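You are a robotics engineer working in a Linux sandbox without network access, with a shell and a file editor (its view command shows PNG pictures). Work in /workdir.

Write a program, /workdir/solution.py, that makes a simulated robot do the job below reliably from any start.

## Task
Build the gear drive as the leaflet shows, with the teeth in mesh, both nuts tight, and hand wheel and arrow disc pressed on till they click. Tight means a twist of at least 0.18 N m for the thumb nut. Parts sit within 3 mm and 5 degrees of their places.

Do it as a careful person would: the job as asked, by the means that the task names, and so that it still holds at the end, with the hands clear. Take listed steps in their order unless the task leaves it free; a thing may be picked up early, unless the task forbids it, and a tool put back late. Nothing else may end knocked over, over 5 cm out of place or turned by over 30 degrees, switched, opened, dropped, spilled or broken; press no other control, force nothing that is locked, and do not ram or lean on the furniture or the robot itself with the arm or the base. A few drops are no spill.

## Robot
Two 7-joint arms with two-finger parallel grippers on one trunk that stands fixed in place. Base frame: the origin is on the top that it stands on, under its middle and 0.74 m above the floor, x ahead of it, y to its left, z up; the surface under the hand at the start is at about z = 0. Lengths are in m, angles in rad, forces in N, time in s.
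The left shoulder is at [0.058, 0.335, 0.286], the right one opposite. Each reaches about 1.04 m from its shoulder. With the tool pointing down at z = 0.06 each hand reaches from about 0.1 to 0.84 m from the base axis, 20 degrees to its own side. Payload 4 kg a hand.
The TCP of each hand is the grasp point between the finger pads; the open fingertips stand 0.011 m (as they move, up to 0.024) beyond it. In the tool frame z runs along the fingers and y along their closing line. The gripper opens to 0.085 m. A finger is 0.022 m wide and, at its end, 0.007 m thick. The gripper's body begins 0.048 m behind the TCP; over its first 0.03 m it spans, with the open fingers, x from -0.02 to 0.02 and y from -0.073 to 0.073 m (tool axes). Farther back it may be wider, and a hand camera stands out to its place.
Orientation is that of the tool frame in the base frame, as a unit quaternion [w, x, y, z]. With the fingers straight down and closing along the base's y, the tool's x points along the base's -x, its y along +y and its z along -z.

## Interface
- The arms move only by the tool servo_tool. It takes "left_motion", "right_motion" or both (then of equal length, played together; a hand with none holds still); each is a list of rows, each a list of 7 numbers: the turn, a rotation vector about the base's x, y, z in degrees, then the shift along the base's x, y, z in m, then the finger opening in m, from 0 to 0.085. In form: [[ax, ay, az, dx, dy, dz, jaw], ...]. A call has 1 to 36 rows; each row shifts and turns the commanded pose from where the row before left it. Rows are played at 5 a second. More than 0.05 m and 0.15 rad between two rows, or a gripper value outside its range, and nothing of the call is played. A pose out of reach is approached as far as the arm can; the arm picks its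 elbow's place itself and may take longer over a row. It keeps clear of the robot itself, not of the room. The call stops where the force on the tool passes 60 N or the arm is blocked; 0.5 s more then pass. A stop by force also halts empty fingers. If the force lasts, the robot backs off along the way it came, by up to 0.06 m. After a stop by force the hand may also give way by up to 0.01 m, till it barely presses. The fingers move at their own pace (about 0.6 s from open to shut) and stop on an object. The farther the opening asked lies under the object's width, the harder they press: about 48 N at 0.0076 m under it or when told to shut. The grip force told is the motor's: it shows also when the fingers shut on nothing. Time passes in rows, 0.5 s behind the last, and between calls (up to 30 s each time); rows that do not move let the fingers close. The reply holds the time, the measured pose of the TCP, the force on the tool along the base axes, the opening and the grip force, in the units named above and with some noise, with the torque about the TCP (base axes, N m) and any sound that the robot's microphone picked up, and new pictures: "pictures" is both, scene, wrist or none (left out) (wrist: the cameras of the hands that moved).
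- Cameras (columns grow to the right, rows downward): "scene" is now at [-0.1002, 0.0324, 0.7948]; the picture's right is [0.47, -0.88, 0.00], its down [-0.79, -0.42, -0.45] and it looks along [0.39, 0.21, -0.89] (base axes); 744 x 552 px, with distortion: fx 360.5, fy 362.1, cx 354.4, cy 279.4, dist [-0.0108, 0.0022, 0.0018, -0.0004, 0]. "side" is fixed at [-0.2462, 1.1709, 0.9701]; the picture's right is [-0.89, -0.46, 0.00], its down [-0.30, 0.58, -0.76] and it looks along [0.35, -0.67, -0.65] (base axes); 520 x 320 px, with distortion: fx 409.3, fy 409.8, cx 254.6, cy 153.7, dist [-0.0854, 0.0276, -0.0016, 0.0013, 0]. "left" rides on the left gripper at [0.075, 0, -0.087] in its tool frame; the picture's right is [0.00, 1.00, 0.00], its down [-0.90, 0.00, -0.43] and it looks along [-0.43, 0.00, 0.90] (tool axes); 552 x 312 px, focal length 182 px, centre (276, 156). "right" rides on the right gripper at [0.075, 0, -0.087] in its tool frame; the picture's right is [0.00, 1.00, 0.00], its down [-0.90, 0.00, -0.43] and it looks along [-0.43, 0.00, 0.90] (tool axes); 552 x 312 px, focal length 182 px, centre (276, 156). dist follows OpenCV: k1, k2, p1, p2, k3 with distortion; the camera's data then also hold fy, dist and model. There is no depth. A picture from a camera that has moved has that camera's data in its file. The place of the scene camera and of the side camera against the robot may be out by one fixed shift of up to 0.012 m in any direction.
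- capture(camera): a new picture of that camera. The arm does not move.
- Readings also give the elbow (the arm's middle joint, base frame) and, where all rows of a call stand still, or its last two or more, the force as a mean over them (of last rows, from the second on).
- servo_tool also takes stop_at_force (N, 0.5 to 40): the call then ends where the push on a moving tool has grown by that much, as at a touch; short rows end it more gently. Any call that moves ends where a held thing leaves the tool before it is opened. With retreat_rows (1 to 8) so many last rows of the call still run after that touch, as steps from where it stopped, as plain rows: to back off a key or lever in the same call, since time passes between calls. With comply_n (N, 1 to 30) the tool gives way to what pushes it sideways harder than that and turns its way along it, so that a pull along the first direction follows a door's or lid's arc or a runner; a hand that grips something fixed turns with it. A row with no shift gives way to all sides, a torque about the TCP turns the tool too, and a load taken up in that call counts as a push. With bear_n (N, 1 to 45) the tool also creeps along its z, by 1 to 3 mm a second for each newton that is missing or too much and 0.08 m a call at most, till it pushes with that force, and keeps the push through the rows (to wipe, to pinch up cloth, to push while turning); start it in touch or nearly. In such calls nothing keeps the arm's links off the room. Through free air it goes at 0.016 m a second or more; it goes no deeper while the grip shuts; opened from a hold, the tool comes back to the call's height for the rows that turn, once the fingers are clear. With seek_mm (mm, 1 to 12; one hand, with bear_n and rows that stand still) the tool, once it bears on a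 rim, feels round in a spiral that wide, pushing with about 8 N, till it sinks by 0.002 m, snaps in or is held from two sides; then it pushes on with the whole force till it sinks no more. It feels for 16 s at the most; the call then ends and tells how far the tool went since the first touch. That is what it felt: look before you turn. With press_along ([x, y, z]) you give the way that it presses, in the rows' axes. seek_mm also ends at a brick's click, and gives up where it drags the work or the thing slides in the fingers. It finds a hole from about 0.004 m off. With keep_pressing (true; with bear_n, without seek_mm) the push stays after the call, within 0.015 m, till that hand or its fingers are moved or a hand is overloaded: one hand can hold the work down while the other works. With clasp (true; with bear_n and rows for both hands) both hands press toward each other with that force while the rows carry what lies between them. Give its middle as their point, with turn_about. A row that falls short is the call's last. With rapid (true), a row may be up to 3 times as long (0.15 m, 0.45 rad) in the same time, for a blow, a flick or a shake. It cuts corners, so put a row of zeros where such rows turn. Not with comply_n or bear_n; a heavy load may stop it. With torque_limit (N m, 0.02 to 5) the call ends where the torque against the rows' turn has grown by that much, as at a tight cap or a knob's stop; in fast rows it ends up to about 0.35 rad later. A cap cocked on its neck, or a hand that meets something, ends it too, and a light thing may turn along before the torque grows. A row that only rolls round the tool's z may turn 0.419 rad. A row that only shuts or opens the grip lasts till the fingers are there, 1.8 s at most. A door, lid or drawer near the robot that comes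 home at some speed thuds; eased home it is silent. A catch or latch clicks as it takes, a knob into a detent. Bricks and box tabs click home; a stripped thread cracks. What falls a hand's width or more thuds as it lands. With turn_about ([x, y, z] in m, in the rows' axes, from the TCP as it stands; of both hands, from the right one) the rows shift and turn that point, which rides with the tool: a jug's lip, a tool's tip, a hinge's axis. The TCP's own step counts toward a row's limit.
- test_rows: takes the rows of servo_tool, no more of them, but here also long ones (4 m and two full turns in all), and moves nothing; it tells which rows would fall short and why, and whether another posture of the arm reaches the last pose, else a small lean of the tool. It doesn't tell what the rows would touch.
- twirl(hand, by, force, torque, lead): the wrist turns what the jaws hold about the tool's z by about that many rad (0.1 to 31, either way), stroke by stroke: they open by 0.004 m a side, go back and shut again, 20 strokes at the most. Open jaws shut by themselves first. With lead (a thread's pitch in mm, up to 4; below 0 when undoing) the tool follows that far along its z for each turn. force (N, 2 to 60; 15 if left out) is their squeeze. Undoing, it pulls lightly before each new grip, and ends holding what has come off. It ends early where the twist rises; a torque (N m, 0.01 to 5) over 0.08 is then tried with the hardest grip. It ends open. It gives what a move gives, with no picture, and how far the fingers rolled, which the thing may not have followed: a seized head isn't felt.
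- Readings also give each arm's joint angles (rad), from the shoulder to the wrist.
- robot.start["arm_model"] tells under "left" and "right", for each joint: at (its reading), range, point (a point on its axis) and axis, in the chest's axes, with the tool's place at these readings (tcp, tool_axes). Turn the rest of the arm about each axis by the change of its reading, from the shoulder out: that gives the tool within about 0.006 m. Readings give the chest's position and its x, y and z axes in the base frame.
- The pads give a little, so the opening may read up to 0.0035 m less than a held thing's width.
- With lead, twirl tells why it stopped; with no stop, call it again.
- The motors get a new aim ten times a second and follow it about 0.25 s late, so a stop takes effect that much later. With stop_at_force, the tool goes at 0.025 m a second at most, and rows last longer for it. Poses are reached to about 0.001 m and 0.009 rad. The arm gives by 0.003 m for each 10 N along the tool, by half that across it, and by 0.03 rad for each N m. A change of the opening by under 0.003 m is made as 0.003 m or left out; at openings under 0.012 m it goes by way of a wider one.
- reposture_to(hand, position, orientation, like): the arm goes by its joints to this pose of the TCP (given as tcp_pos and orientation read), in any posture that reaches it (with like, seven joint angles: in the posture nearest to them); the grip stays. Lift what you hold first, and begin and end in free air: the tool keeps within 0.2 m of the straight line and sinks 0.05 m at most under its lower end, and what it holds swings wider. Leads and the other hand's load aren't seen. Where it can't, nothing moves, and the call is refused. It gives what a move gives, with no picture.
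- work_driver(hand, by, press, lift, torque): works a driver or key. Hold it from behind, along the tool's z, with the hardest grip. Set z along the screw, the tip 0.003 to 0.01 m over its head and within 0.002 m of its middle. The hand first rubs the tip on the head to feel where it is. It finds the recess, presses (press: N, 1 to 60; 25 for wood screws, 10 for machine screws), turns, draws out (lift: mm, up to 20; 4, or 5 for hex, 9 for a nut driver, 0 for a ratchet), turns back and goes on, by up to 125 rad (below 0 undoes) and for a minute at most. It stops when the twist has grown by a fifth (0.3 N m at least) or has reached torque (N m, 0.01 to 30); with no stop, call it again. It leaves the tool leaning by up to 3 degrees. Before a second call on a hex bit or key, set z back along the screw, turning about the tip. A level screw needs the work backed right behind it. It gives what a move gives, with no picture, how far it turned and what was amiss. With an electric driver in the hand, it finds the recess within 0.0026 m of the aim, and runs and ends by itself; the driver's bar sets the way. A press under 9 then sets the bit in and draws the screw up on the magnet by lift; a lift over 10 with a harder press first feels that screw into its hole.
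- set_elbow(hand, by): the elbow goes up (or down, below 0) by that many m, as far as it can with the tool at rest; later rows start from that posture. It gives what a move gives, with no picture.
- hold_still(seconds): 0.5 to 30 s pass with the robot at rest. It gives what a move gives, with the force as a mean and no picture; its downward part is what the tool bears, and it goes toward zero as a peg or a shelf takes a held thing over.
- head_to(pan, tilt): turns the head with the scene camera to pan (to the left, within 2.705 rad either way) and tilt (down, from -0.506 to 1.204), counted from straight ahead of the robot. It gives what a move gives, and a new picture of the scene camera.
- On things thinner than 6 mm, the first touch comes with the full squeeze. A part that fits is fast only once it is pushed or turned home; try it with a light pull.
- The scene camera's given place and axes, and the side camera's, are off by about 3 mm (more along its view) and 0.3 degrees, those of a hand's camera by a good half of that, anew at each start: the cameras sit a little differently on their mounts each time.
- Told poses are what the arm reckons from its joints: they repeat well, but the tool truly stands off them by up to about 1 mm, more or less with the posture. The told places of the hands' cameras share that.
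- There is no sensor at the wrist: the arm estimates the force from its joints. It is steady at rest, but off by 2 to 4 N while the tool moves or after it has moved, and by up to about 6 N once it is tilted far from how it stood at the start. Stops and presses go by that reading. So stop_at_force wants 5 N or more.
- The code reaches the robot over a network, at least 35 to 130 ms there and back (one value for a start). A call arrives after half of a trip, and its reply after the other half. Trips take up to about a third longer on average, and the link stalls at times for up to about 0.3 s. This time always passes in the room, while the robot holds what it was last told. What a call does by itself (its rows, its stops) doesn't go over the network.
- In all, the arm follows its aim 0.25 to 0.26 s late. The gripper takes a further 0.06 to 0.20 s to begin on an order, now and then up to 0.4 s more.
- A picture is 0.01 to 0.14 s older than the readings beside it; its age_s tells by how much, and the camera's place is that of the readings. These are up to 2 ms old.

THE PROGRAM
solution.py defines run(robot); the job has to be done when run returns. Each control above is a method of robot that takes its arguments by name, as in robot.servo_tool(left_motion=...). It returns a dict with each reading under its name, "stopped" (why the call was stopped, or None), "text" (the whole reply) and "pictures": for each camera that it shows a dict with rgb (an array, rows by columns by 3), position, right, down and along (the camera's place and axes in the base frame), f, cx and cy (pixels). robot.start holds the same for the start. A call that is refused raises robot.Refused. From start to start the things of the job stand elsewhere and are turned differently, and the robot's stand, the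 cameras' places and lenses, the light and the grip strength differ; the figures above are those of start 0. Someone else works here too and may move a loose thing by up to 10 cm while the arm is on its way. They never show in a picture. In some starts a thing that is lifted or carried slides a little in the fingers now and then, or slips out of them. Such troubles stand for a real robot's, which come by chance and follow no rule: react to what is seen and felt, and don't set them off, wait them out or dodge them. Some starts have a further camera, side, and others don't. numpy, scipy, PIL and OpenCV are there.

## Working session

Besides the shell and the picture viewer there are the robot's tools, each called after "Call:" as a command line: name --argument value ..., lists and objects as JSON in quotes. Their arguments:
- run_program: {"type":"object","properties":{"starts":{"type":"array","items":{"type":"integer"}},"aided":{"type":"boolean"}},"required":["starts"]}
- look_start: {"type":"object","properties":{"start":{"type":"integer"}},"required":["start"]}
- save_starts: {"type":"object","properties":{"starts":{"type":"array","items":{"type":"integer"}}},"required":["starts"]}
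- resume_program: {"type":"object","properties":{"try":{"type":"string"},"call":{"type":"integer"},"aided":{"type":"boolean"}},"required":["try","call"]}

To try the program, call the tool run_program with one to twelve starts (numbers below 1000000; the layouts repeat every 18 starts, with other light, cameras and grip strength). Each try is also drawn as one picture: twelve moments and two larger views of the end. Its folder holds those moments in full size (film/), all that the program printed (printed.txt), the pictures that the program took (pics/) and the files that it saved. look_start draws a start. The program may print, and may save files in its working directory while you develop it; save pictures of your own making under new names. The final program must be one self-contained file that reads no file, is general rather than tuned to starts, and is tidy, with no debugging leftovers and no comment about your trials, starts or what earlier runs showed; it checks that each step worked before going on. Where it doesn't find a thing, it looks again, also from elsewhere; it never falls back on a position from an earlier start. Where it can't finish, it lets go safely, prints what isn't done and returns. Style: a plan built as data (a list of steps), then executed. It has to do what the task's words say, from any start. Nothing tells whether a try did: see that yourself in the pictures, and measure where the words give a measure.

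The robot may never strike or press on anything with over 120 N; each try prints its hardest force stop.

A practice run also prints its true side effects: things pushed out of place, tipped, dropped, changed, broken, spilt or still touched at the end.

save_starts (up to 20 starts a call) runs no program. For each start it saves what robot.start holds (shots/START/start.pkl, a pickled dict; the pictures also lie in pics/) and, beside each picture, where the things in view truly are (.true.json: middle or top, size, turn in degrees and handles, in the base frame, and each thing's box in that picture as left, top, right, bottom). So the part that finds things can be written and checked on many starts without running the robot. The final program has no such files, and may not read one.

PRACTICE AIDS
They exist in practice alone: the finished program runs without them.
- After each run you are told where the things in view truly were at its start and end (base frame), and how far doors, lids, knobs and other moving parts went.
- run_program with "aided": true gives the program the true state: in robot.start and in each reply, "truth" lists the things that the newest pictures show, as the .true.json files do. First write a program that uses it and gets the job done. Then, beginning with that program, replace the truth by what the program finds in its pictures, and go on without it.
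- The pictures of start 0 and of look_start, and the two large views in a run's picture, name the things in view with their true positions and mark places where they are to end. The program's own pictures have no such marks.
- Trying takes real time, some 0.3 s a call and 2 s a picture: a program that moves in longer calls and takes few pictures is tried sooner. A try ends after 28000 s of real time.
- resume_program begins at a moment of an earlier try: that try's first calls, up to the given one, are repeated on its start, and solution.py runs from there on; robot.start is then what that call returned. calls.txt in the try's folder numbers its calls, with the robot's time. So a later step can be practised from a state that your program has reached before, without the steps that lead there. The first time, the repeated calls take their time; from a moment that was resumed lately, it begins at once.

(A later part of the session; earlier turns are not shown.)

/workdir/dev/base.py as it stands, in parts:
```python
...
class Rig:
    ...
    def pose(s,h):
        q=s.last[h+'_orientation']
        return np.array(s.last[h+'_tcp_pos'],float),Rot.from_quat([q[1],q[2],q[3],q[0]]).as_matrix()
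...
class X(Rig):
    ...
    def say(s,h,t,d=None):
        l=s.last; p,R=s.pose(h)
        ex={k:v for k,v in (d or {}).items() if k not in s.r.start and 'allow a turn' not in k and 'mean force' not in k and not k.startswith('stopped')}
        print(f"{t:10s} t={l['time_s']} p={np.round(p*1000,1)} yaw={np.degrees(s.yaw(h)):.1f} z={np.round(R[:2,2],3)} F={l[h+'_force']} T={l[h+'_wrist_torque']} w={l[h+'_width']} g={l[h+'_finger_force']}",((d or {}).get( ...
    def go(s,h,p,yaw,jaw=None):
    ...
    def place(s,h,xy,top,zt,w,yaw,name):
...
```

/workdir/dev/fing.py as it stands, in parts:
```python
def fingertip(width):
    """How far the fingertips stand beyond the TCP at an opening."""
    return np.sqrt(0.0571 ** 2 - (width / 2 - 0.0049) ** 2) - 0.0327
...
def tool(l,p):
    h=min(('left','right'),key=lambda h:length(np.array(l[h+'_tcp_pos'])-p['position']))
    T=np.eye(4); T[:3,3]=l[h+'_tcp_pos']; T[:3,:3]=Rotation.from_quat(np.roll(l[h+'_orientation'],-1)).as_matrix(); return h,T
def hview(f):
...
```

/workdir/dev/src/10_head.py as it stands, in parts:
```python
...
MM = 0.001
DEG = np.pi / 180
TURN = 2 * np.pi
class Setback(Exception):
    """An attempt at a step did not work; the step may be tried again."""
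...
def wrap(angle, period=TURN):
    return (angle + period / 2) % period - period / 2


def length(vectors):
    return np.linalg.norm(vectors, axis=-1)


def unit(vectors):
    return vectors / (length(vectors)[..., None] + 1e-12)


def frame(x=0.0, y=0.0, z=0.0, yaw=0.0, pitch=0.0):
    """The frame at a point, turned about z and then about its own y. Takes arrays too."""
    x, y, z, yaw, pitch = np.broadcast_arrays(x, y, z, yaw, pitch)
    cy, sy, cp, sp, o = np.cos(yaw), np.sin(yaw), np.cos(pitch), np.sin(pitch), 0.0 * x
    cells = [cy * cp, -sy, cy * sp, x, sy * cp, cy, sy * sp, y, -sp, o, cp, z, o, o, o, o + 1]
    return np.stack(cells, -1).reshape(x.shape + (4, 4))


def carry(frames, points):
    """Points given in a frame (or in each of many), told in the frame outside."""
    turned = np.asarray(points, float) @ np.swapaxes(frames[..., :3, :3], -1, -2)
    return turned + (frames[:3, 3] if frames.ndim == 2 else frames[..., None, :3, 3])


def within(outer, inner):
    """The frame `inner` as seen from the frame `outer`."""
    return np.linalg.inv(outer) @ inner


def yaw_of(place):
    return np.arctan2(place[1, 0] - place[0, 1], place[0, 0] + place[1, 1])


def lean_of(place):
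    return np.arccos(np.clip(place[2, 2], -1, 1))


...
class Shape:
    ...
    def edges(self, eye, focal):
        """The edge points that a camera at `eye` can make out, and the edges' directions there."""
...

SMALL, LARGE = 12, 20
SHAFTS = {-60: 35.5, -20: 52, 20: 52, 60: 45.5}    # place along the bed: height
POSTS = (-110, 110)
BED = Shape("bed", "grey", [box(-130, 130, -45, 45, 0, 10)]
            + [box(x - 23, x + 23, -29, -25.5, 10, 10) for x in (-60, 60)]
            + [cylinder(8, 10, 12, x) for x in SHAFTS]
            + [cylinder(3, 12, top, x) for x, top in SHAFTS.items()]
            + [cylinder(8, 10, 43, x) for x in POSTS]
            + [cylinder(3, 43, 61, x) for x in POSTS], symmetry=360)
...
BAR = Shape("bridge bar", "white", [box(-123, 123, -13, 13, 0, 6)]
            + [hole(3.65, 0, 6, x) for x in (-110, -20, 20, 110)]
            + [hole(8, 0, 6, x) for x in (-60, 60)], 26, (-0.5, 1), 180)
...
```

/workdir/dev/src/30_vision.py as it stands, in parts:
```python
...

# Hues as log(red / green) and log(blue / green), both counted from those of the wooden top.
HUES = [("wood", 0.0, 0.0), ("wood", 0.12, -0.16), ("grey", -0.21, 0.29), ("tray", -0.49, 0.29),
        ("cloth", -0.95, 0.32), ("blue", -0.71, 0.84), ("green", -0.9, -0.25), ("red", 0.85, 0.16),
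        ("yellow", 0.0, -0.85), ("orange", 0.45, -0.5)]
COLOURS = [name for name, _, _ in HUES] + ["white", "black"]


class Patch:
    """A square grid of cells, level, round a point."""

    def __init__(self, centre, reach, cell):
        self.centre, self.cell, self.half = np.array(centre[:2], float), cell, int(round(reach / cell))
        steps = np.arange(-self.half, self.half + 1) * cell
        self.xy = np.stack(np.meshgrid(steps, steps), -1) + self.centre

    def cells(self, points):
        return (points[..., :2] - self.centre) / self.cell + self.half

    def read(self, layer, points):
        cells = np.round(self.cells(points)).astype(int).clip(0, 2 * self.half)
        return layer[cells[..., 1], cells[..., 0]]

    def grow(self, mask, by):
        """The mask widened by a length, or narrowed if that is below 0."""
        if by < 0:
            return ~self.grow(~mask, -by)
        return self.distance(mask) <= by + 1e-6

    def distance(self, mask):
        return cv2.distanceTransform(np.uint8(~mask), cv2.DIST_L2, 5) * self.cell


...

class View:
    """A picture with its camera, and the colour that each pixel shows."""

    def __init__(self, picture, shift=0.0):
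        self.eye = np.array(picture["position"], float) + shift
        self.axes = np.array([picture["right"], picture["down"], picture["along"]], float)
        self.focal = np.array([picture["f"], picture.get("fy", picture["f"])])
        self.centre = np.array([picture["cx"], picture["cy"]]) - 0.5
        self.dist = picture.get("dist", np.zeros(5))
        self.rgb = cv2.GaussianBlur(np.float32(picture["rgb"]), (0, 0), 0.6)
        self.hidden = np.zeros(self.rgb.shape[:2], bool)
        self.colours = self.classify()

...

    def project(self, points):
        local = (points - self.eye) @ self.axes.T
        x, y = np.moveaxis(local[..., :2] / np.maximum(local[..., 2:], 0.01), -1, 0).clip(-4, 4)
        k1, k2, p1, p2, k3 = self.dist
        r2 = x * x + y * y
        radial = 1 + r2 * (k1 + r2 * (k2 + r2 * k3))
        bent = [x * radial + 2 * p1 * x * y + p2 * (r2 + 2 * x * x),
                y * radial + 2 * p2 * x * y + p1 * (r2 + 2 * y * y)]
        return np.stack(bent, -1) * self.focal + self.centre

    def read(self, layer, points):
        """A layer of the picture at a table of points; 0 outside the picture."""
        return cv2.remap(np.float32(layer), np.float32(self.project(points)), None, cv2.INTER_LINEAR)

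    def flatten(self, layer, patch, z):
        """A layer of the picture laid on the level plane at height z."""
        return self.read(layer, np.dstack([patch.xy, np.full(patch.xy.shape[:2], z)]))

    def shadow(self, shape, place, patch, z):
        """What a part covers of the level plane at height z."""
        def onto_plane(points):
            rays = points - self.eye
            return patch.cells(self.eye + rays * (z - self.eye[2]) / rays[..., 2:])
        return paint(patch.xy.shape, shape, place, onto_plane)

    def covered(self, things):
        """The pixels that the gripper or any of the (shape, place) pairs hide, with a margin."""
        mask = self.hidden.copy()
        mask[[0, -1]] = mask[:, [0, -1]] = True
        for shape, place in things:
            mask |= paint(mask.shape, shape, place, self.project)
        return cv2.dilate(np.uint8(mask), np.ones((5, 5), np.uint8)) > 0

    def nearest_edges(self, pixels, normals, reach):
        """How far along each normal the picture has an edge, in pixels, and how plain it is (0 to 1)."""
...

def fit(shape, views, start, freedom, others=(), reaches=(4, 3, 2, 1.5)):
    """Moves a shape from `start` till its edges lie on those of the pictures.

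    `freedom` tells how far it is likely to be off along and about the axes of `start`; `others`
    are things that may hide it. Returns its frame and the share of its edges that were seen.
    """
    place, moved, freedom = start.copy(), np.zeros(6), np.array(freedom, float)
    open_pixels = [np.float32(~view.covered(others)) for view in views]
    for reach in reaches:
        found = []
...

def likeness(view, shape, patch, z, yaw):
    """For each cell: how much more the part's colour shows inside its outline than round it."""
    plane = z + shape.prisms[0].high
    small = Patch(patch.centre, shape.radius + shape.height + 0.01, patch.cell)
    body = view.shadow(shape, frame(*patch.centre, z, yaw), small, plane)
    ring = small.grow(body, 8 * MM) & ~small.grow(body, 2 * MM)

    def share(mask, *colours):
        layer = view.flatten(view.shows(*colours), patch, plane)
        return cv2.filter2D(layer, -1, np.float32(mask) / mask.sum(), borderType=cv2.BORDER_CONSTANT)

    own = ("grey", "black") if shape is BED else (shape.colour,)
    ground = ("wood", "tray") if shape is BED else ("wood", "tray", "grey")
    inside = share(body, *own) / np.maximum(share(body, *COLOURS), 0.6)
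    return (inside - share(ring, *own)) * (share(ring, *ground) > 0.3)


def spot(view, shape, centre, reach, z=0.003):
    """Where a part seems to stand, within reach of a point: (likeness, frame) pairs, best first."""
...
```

```bash
cd /workdir/dev/src && python - <<'E'
s=open('10_head.py').read()
s=s.replace('''def carry(frames, points):''','''def nudge(values):
    """The frame shifted by the first three values and turned by the rotation vector after them."""
    moved = frame(*values[:3])
    moved[:3, :3] = Rotation.from_rotvec(values[3:6]).as_matrix()
    return moved


def between(start, end, shares):
    """Frames on the straight way from one frame to another."""
    gap = within(start, end)
    values = np.r_[gap[:3, 3], Rotation.from_matrix(gap[:3, :3]).as_rotvec()]
    return np.array([start @ nudge(share * values) for share in shares])


def apart(one, other):
    """The distance and the angle between two frames."""
    gap = within(one, other)
    return np.array([length(gap[:3, 3]), Rotation.from_matrix(gap[:3, :3]).magnitude()])


def carry(frames, points):''')
s=s.replace('''def lean_of(place):''','''def combinations(*choices):
    """Every way to choose one of each, as one array for each choice."""
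    return np.array(list(itertools.product(*choices)), float).T


def lean_of(place):''')
open('10_head.py','w').write(s)
s=open('30_vision.py').read()
a=s.index('def fit(shape'); b=s.index('LEVEL = ')
s=s[:a]+'''def align(shape, views, places, freedom, others=(), reaches=(4, 3, 2, 1.5)):
    """Finds the values at which the shape's edges lie on those of the pictures.

    `places(values)` gives its frame in each view, `freedom` the likely size of each value and
    `others` the things that may hide it. Returns the values and the share of the edges seen.
    """
    freedom = np.array(freedom, float)
    values, each = 0 * freedom, np.eye(len(freedom))
    open_pixels = [np.float32(~view.covered(others)) for view in views]
    for reach in reaches:
        found = []
        tried = zip(*(places((values + change) * freedom) for change in [0, *(0.001 * each)]))
        for view, is_open, (place, *nudged) in zip(views, open_pixels, tried):
            points, ways = shape.edges(carry(np.linalg.inv(place), view.eye), view.focal[0])
            seen = view.read(is_open, carry(place, points)[None])[0] > 0.9
            if seen.sum() < 6:
                continue
            pixels = view.project(carry(place, points[seen]))
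            along = view.project(carry(place, points[seen] + 1e-4 * ways[seen])) - pixels
            normals = unit(along)[:, ::-1] * [1, -1]
            rates = ((view.project(carry(np.array(nudged), points[seen])) - pixels) * normals).sum(2)
            found.append(np.column_stack([*(rates / 0.001), *view.nearest_edges(pixels, normals, reach)]))
        if not found:
            return 0 * freedom, 0.0
        found = np.vstack(found)
        rates, offsets, plain, step = found[:, :-2], found[:, -2], found[:, -1], 0 * values
        for tolerance in np.geomspace(reach / 2, 0.4, 5):
            weighted = rates.T * plain / (1 + ((offsets - rates @ step) / tolerance) ** 2)
            step = np.linalg.solve(weighted @ rates + each, weighted @ offsets - values)
        values += step
    return values * freedom, float(np.mean(plain * np.exp(-((offsets - rates @ step) / 0.7) ** 2)))


def fit(shape, views, start, freedom, others=(), reaches=(4, 3, 2, 1.5)):
    """The shape's frame near `start`, and the share of its edges that the views show there."""
    values, share = align(shape, views, lambda v: [start @ nudge(v)] * len(views), freedom, others, reaches)
    return start @ nudge(values), share


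'''+s[b:]
a=s.index('def likeness(')
s=s[:a]+'''def spot(view, shape, centre, reach):
    """Where a part seems to stand, within reach of a point: a list of (likeness, frame).

    The likeness is how much more the part's colour shows inside its outline than round it.
    """
    long = shape in (BAR, BED)
    z = {BED: 0.0, BAR: RIM}.get(shape, TRAY / 2)
    plane, cell = z + shape.prisms[0].high, (3 if long else 1 + view.eye[2]) * MM
    near = Patch(centre, shape.radius + shape.height + 0.01, cell)
    patch = Patch(centre, reach + near.half * cell, cell)
    own, seen, ground = (view.flatten(view.shows(*colours), patch, plane)
                         for colours in ([shape.colour], view.colours, ["wood", "tray", "grey"]))

    def share(layer, mask):
        return cv2.filter2D(layer, -1, np.float32(mask) / mask.sum(), borderType=cv2.BORDER_CONSTANT)

    def likeness(yaw):
        body = view.shadow(shape, frame(*centre[:2], z, yaw), near, plane)
        ring = near.grow(body, 8 * MM) & ~near.grow(body, 2 * MM)
        contrast = share(own, body) / np.maximum(share(seen, body), 0.7) - share(own, ring)
        return contrast * np.minimum(1, 1.5 * share(ground, ring))

    yaws = np.arange(0, np.pi, 3 * DEG) if long else [0.0]
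    scores = np.array([likeness(yaw) for yaw in yaws])
    best, found = scores.max(0), []
    while best.max() > 0.3:
        peak = np.unravel_index(best.argmax(), best.shape)
        if np.abs(patch.xy[peak] - patch.centre).max() <= reach + 3 * MM:
            found.append((float(best[peak]), frame(*patch.xy[peak], z, yaws[scores[:, peak[0], peak[1]].argmax()])))
        best[length(patch.xy - patch.xy[peak]) < 1.5 * shape.radius] = 0
    return found


def scan(view, shape, centre, reach):
    """Like spot, best first, but tile by tile, since a tall part's outline changes across a picture."""
    count = 1 if shape in (BAR, BED) else int(np.ceil(reach / (0.15 * view.eye[2])))
    steps = (2 * np.arange(count) + 1 - count) * reach / count
    found = [hit for shift in itertools.product(steps, steps)
             for hit in spot(view, shape, np.add(centre[:2], shift), reach / count)]
    return sorted(found, key=lambda hit: -hit[0])


def surroundings(view, shape, place):
    """What the fingers could meet round a part, as points: plain things, and specks that may be pegs.

    Also tells the height of the surface under it.
    """
    patch = Patch(place[:2, 3], 0.085, MM)
    wood, tray, seen = (view.flatten(view.shows(*colours), patch, RIM) > 0.5
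                        for colours in (["wood"], ["tray"], view.colours))
    seen = patch.grow(seen, -3 * MM)
    own = patch.grow(view.shadow(shape, place, patch, RIM), 2 * MM)
    things = patch.grow(patch.grow(seen & ~wood & ~tray & ~own, -1.5 * MM), 1.5 * MM)
    inside = np.zeros(tray.shape, np.uint8)
    core = cv2.findNonZero(np.uint8(patch.grow(tray, -3 * MM)))
    if core is not None:
        cv2.fillConvexPoly(inside, cv2.convexHull(core), 1)
    inside = patch.grow(inside > 0, 3 * MM)
    rim = inside & patch.grow(seen & ~inside, 5 * MM)
    light = view.flatten(view.light, patch, TRAY)
    specks = np.abs(light - cv2.medianBlur(cv2.medianBlur(light, 5), 5)) > 0.07
    specks &= patch.grow(tray, -8 * MM) & ~own
    points = np.dstack([patch.xy, np.where(things, 0.03, RIM)])
    sparse = np.indices(tray.shape).sum(0) % 4 == 0
    level = RIM if shape is BAR else TRAY * inside[patch.half, patch.half]
    return points[(things | rim) & sparse], points[specks], level


'''
s=s.replace('''    def __init__(self, picture, shift=0.0):
        self.eye = np.array(picture["position"], float) + shift
        self.axes = np.array([picture["right"], picture["down"], picture["along"]], float)
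''','''    def __init__(self, picture, correction=np.eye(4)):
        self.camera = camera_frame(picture) @ correction
        self.eye = self.camera[:3, 3]
''').replace('local = (points - self.eye) @ self.axes.T','local = (points - self.eye) @ self.camera[:3, :3]')
s=s.replace('''class View:''','''def camera_frame(picture):
    camera = np.eye(4)
    camera[:3] = np.transpose([picture[key] for key in ("right", "down", "along", "position")])
    return camera


class View:''')
a=s.index('        self.colours = self.classify()'); b=s.index('    def project(self')
s=s[:a]+'''        self.light, self.colours = classify(self.rgb)

    def shows(self, *names):
        return np.any([self.colours[name] for name in names], 0) & ~self.hidden

'''+s[b:]
a=s.index('# Hues as'); b=s.index('class Patch')
s=s[:a]+'''# Hues as log(red / green) and log(blue / green), both counted from those of the wooden top.
HUES = {"wood": (0.0, 0.0), "grey": (-0.26, 0.32), "tray": (-0.58, 0.33), "cloth": (-1.1, 0.36),
        "blue": (-0.8, 0.98), "green": (-1.0, -0.3), "red": (0.92, 0.2), "yellow": (0.05, -1.0),
        "orange": (0.6, -0.45)}


def classify(rgb):
    """The log brightness of each pixel, and for each colour the pixels that show it."""
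    light = np.log(np.arctanh((rgb + 10) / 272))
    tone = np.dstack([light[..., 0] - light[..., 1], light[..., 2] - light[..., 1], light.mean(2)])
    wood = cv2.inRange(tone, (0.1, -0.7, -1.5), (0.6, -0.18, 0.5)) > 0
    tone -= np.median(tone[wood], 0) if wood.any() else (0.3, -0.38, -0.4)
    nearest = np.argmin([length(tone[..., :2] - hue) for hue in HUES.values()], 0)
    colours = {name: nearest == index for index, name in enumerate(HUES)}
    ground = np.float32(colours["wood"] | colours["tray"])
    lit = cv2.blur(ground * (tone[..., 2] + 0.35 * colours["tray"]), (41, 41))
    shade = tone[..., 2] - lit / (cv2.blur(ground, (41, 41)) + 0.02)
    neutral = colours["grey"]
    colours.update(white=neutral & (shade > 0), black=neutral & (shade < -0.35), grey=neutral & (shade < 0.4))
    return tone[..., 2], colours


'''+s[b:]
open('30_vision.py','w').write(s)
s=open('10_head.py').read()
s=s.replace('''SMALL, LARGE = 12, 20
''','''TRAY, RIM = 5 * MM, 13 * MM                        # heights of a tray's floor and of its rim
SMALL, LARGE = 12, 20                              # numbers of teeth
''')
open('10_head.py','w').write(s)
E
cat > 35_arm.py <<'E'
# ---------------------------------------------------------------- the hand

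DOWN = np.diag([-1.0, 1.0, -1.0, 1.0])
OPEN = 0.085
TRAVEL = 0.135          # height of the TCP on its way from place to place
YAWS = np.arange(0, TURN, 18 * DEG)

# Balls (x, y, z, radius) round the hand and the wrist, in the tool's frame.
HAND = np.array([(0.08, 0, -0.104, 0.02), (-0.036, 0, -0.105, 0.022), (0, 0, -0.09, 0.04),
                 (0, 0, -0.15, 0.047), (0, 0, -0.21, 0.047), (0, 0, -0.31, 0.055),
                 (0.055, 0.03, -0.15, 0.018), (0.055, -0.03, -0.15, 0.018),
                 (0, 0.045, -0.04, 0.028), (0, -0.045, -0.04, 0.028),
                 (0, 0.022, 0.008, 0.016), (0, -0.022, 0.008, 0.016)])
# Rods (end, end, radius) round the trunk and the arms' columns.
STAND = [((0, 0, 0), (0, 0, 0.05), 0.05), ((-0.08, 0, 0.1), (0.052, 0, 0.1), 0.033),
         ((0, 0, 0.11), (-0.12, 0, 0.78), 0.025),
         ((0.06, 0.33, 0), (0.06, 0.33, 0.29), 0.05), ((0.06, -0.33, 0), (0.06, -0.33, 0.29), 0.05)]


def tool_frame(poses):
    x, y, z, yaw, tilt = np.moveaxis(np.asarray(poses, float), -1, 0)
    return frame(x, y, z, yaw, -tilt) @ DOWN


def pose_of(tool):
    return np.r_[tool[:3, 3], np.arctan2(-tool[0, 1], tool[1, 1]), np.arctan2(-tool[2, 0], -tool[2, 2])]


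def poses_that_put(points, targets, yaws, tilts):
    """The tool poses that bring points of the tool's frame to the targets."""
    poses = np.stack(np.broadcast_arrays(0.0, 0.0, 0.0, yaws, tilts), -1)
    poses[:, :3] = targets - (tool_frame(poses)[:, :3, :3] @ np.asarray(points)[..., None])[..., 0]
    return poses


def fingertip(width):
    """How far the fingertips stand beyond the TCP at an opening."""
    return np.sqrt(0.0571 ** 2 - (width / 2 - 0.0049) ** 2) - 0.0327


def gripper_blocks(width):
    """The corners of the pads, the links and the palm, in the tool's frame."""
    tip, y = fingertip(width) / MM, width / 2 / MM
    pad = [(11, y + 1, tip), (11, y + 8, tip), (11, y + 1, tip - 38), (11, y + 16, tip - 30)]
    link = [(13.5, y + 6, tip - 38), (8, y + 29, tip - 36), (19.5, y + 3, tip - 46), (19.5, 8, -80), (8, 75, -75)]
    palm = [(14, 0, -48), (14, 40, -48), (40, 0, -80), (40, 40, -80)]
    return [np.vstack([np.multiply(block, (front, side, 1)) for front in (-1, 1)]) * MM
            for block in (pad, link, palm) for side in (-1, 1)]


def crowding(poses, points, shut, opened):
    """How much the gripper, at any opening between the two, is hemmed in by the points.

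    It is 0 with room to spare, 1 at a touch and up to 9 where they are well in its way.
    """
    room = np.ones(len(poses))
    for index, tool in enumerate(tool_frame(poses) if len(points) else []):
        x, y, z = carry(np.linalg.inv(tool), points).T
        back = (fingertip(shut) - z) / MM
        deep = np.where((x > 0) & (back > 100), 100, np.interp(back, [30, 45, 80, 100], [11, 20, 20, 55]))
        wide = opened / 2 + np.interp(back, [0, 12, 30, 36, 50], [7.5, 9, 16, 30, 73 - opened / 2 / MM]) * MM
        inner = np.where(back < 60, shut / 2 - np.abs(y), -1)
        room[index] = np.max([np.abs(x) - deep * MM, np.abs(y) - wide, inner, -2.5 * back * MM], 0).min()
    return np.clip(1 - room / (4 * MM), 0, 3) ** 2


def ways_to_take(part, place):
    """Tool poses that have the part between the pads, their tilt against it, and their cost."""
    yaws, slides = ([0, np.pi], np.arange(-45, 46, 15)) if part is BAR else (YAWS, [0, -3, 3, -6, 6])
    yaw, tilt, slide, rise = combinations(yaw_of(place) + yaws, np.arange(-60, 46, 15) * DEG, slides, [0, 0.5, 1])
    axis = place[:3, 2]
    ahead, aside = axis[0] * np.cos(yaw) + axis[1] * np.sin(yaw), axis[1] * np.cos(yaw) - axis[0] * np.sin(yaw)
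    edge = np.clip(tilt / (30 * DEG), -1, 1) * 7 + slide
    corner = (11 - edge * np.sign(tilt)) * np.sin(np.abs(tilt)) * MM
    height = np.interp(rise, [0, 1], part.tips) + corner
    poses = poses_that_put(np.c_[edge * MM, 0 * edge, 0 * edge + fingertip(part.width)],
                           place[:3, 3] + np.outer(height, axis), yaw, tilt + np.arctan2(-ahead, axis[2]))
    cost = np.abs(tilt) / (30 * DEG) + (slide / max(slides)) ** 2 + 0.5 * rise + np.abs(aside) / (8 * DEG)
    sound = (tilt == 0) | ((np.abs(edge) <= 7) & (height < part.prisms[0].high - 3 * MM) & (part is not BAR))
    return poses[sound], tilt[sound], cost[sound]


# ---------------------------------------------------------------- the arms

class Arm:
    """One arm: what it can reach, how it moves and what its camera sees."""

    UPPER, FORE, WRIST = 0.4208, 0.3143, 0.3095

    def __init__(self, robot, name, side):
        self.robot, self.name, self.side = robot, name, side
        self.shoulder = np.array([0.06, 0.33 * side, 0.286])
        self.reading, self.sounds = robot.start, ""
        self.aim, self.jaw = self.tool, OPEN
        self.mount = within(self.tool, camera_frame(robot.start["pictures"][name]))
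        self.correction = np.eye(4)     # from the camera's told place to its true one
        self.bed = None                 # the bed's frame as this arm has measured it
        self.load, self.grip = None, None     # the part in the fingers, and its frame in the tool's

    @property
    def tool(self):
        tool = frame(*self.reading[self.name + "_tcp_pos"])
        tool[:3, :3] = Rotation.from_quat(np.roll(self.reading[self.name + "_orientation"], -1)).as_matrix()
        return tool

    @property
    def width(self):
        return self.reading[self.name + "_width"]

    @property
    def twist(self):
        return self.reading[self.name + "_wrist_torque"][2]

    def balls(self):
        """Balls round the hand and what it holds, in the tool's frame."""
        if self.load is not BAR:
            return HAND
        along = carry(self.grip, np.outer(np.linspace(-0.11, 0.11, 11), [1, 0, 0]))
        return np.vstack([HAND, np.c_[along, np.full(len(along), 0.014)]])

    def reaches(self, poses, spare=1.0):
        """Which of the poses lie within the joints' ranges and clear of the robot itself."""
        tools = tool_frame(poses)
        wrist = tools[:, :3, 3] - self.WRIST * tools[:, :3, 2] - self.shoulder
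        span, azimuth = length(wrist), np.arctan2(wrist[:, 1], wrist[:, 0])
        upper, fore = self.UPPER, self.FORE
        lift = (np.arccos(wrist[:, 2] / span)
                - np.arccos(np.clip((upper ** 2 - fore ** 2 + span ** 2) / (2 * upper * span), -1, 1)))
        bend = np.arccos(np.clip((span ** 2 - upper ** 2 - fore ** 2) / (2 * upper * fore), -1, 1))
        forearm = frame(yaw=azimuth, pitch=lift + bend)
        hand = within(forearm, tools)
        swing, flex = np.arctan2(hand[:, 1, 2], hand[:, 0, 2]), np.arccos(hand[:, 2, 2].clip(-1, 1))
        roll = np.arctan2(-hand[:, 2, 1], hand[:, 2, 0])
        able = ((span > 0.255 + 0.01 * spare) & (span < 0.725 - 0.008 * spare) & (flex > 0.08)
                & (flex < 2.0 - 0.1 * spare) & (np.abs(swing) < 2.0) & (np.abs(roll) < 3.0 - 0.2 * spare))
        balls = self.balls()
        arm = (wrist + self.shoulder)[:, None] - forearm[:, None, :3, 2] * np.c_[[0.1, 0.2, 0.3]]
        centres, radii = np.concatenate([carry(tools, balls[:, :3]), arm], 1), np.r_[balls[:, 3], [0.055] * 3]
        other_arm = (self.shoulder * [1, -1, 1], self.shoulder * [1, -1, 2.5], 0.075)
        for start, end, radius in [*STAND, other_arm]:
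            rod = np.subtract(end, start)
            nearest = start + np.clip((centres - start) @ rod / (rod @ rod), 0, 1)[..., None] * rod
            able &= (length(centres - nearest) - radii).min(1) > radius + (5 + 5 * spare) * MM
        return able

    def rows(self, frames):
        path = np.array([self.aim, *frames])
        turns = Rotation.from_matrix(path[1:, :3, :3] @ np.swapaxes(path[:-1, :3, :3], 1, 2))
        rows = np.c_[turns.as_rotvec() / DEG, np.diff(path[:, :3, 3], axis=0), np.full(len(frames), self.jaw)]
        return {self.name + "_motion": rows.tolist()}

    def can_follow(self, frames):
        """Asks the robot whether it could lead the tool through the frames."""
        few = np.unique(np.linspace(0, len(frames) - 1, 36).round().astype(int))
        text = self.robot.test_rows(**self.rows(frames[few]))["text"]
        if "every row is in reach" not in text: log("   test_rows:", pose_of(frames[-1]), text[:300])  #DEV
        return "every row is in reach" in text

    def play(self, frames, **options):
        """Leads the tool through the frames, one a row. Returns why it stopped early, if it did."""
        for first in range(0, len(frames), 36):
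            chunk = frames[first:first + 36]
            self.reading = self.robot.servo_tool(**self.rows(chunk), **options)
            self.sounds += str(self.reading.get("heard") or "")
            self.aim = chunk[-1]
            trace(self, chunk, options)  #DEV
            if self.reading["stopped"] or "bear_n" in options:
                self.aim = self.tool
                return self.reading["stopped"]
        return None

    def line(self, goal, stride=0.04):
        count = max(1, int(np.ceil((apart(self.aim, goal) / [stride, 0.14]).max())))
        return between(self.aim, goal, np.arange(1, count + 1) / count)

    def glide(self, frames):
        """Moves through free air and comes to rest."""
        stopped = self.play([*frames, frames[-1]])
        if stopped:
            raise Setback(f"the {self.name} arm was stopped on its way ({stopped})")
        off = (apart(self.aim, self.tool) / [1.5 * MM, 1 * DEG]).max()
        self.aim = between(self.aim, self.tool, [1 if off > 1 else 0.4])[0]
        if off > 8:
            raise Setback(f"the {self.name} arm fell short of its aim")

    def lower(self, by, force):
        """Goes down gently. Tells whether it met something before the end."""
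        return bool(self.play(self.line(frame(z=-by) @ self.aim, 4 * MM), stop_at_force=force))

    def rise(self, to=TRAVEL):
        if self.aim[2, 3] < to - 5 * MM:
            self.glide(self.line(frame(z=to - self.aim[2, 3]) @ self.aim, 0.025))

    def set_jaw(self, opening):
        self.jaw = float(np.clip(opening, 0, OPEN))
        self.play([self.aim])

    def let_go(self):
        part, self.load = self.load, None
        self.set_jaw(part.width + 10 * MM)

    def routes(self, goal):
        """Ways to a pose, as lists of poses: straight across first, then higher and by detours."""
        start = pose_of(self.aim)
        turn = wrap(goal[3] - start[3])
        detours = sorted(itertools.product([0.2, 0.28, 0.36], np.arange(-0.6, 0.61, 0.1)),
                         key=lambda xy: length(xy - start[:2]) + length(xy - goal[:2]))
        for via, height, turn in itertools.product([None, *detours[:12]], [TRAVEL, 0.2, 0.28],
                                                   [turn, turn - np.copysign(TURN, turn)]):
            end = np.r_[goal[:3], start[3] + turn, goal[4]]
            up, over = (np.r_[pose[:2], max(pose[2], height), pose[3:]] for pose in (start, end))
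            middle = [] if via is None else [np.r_[via, (up[2:] + over[2:]) / 2]]
            corners, route = [up, *middle, over, end], [start]
            for corner in corners:
                gap = corner - route[-1]
                rows = max(length(gap[:3]) / 0.04, length(gap[3:]) / 0.135)
                if rows > 0.2 or corner is end:
                    route.extend(np.linspace(route[-1], corner, int(rows) + 2)[1:])
            yield np.array(route[1:])

    def travel(self, goal, is_clear, onward=()):
        """Goes to a pose, if there is a way there and on through the onward frames."""
        sound = (route for route in self.routes(goal)
                 if self.reaches(route[min(2, len(route) - 1):], 0).all() and is_clear(self, route))
        for route in itertools.islice(sound, 4):
            if self.can_follow(np.array([*tool_frame(route), *onward])):
                self.glide([*self.line(tool_frame(route[0])), *tool_frame(route[1:])])
                return True
        log("   no route", self.name, pose_of(self.aim), goal)  #DEV
        return False

    def look(self):
        """A picture from this hand, with the gripper masked, and the tool's frame as it was taken."""
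        picture = self.robot.capture(camera=self.name)["pictures"][self.name]
        view = View(picture, self.correction)
        view.tool = camera_frame(picture) @ np.linalg.inv(self.mount)
        mask = np.zeros(view.hidden.shape, np.uint8)
        for block in gripper_blocks(self.width):
            cv2.fillConvexPoly(mask, cv2.convexHull(np.int32(view.project(carry(view.tool, block)).round())), 1)
        view.hidden = mask > 0
        keep(self, picture, view)  #DEV
        return view


E
```

```text
(no output)
```

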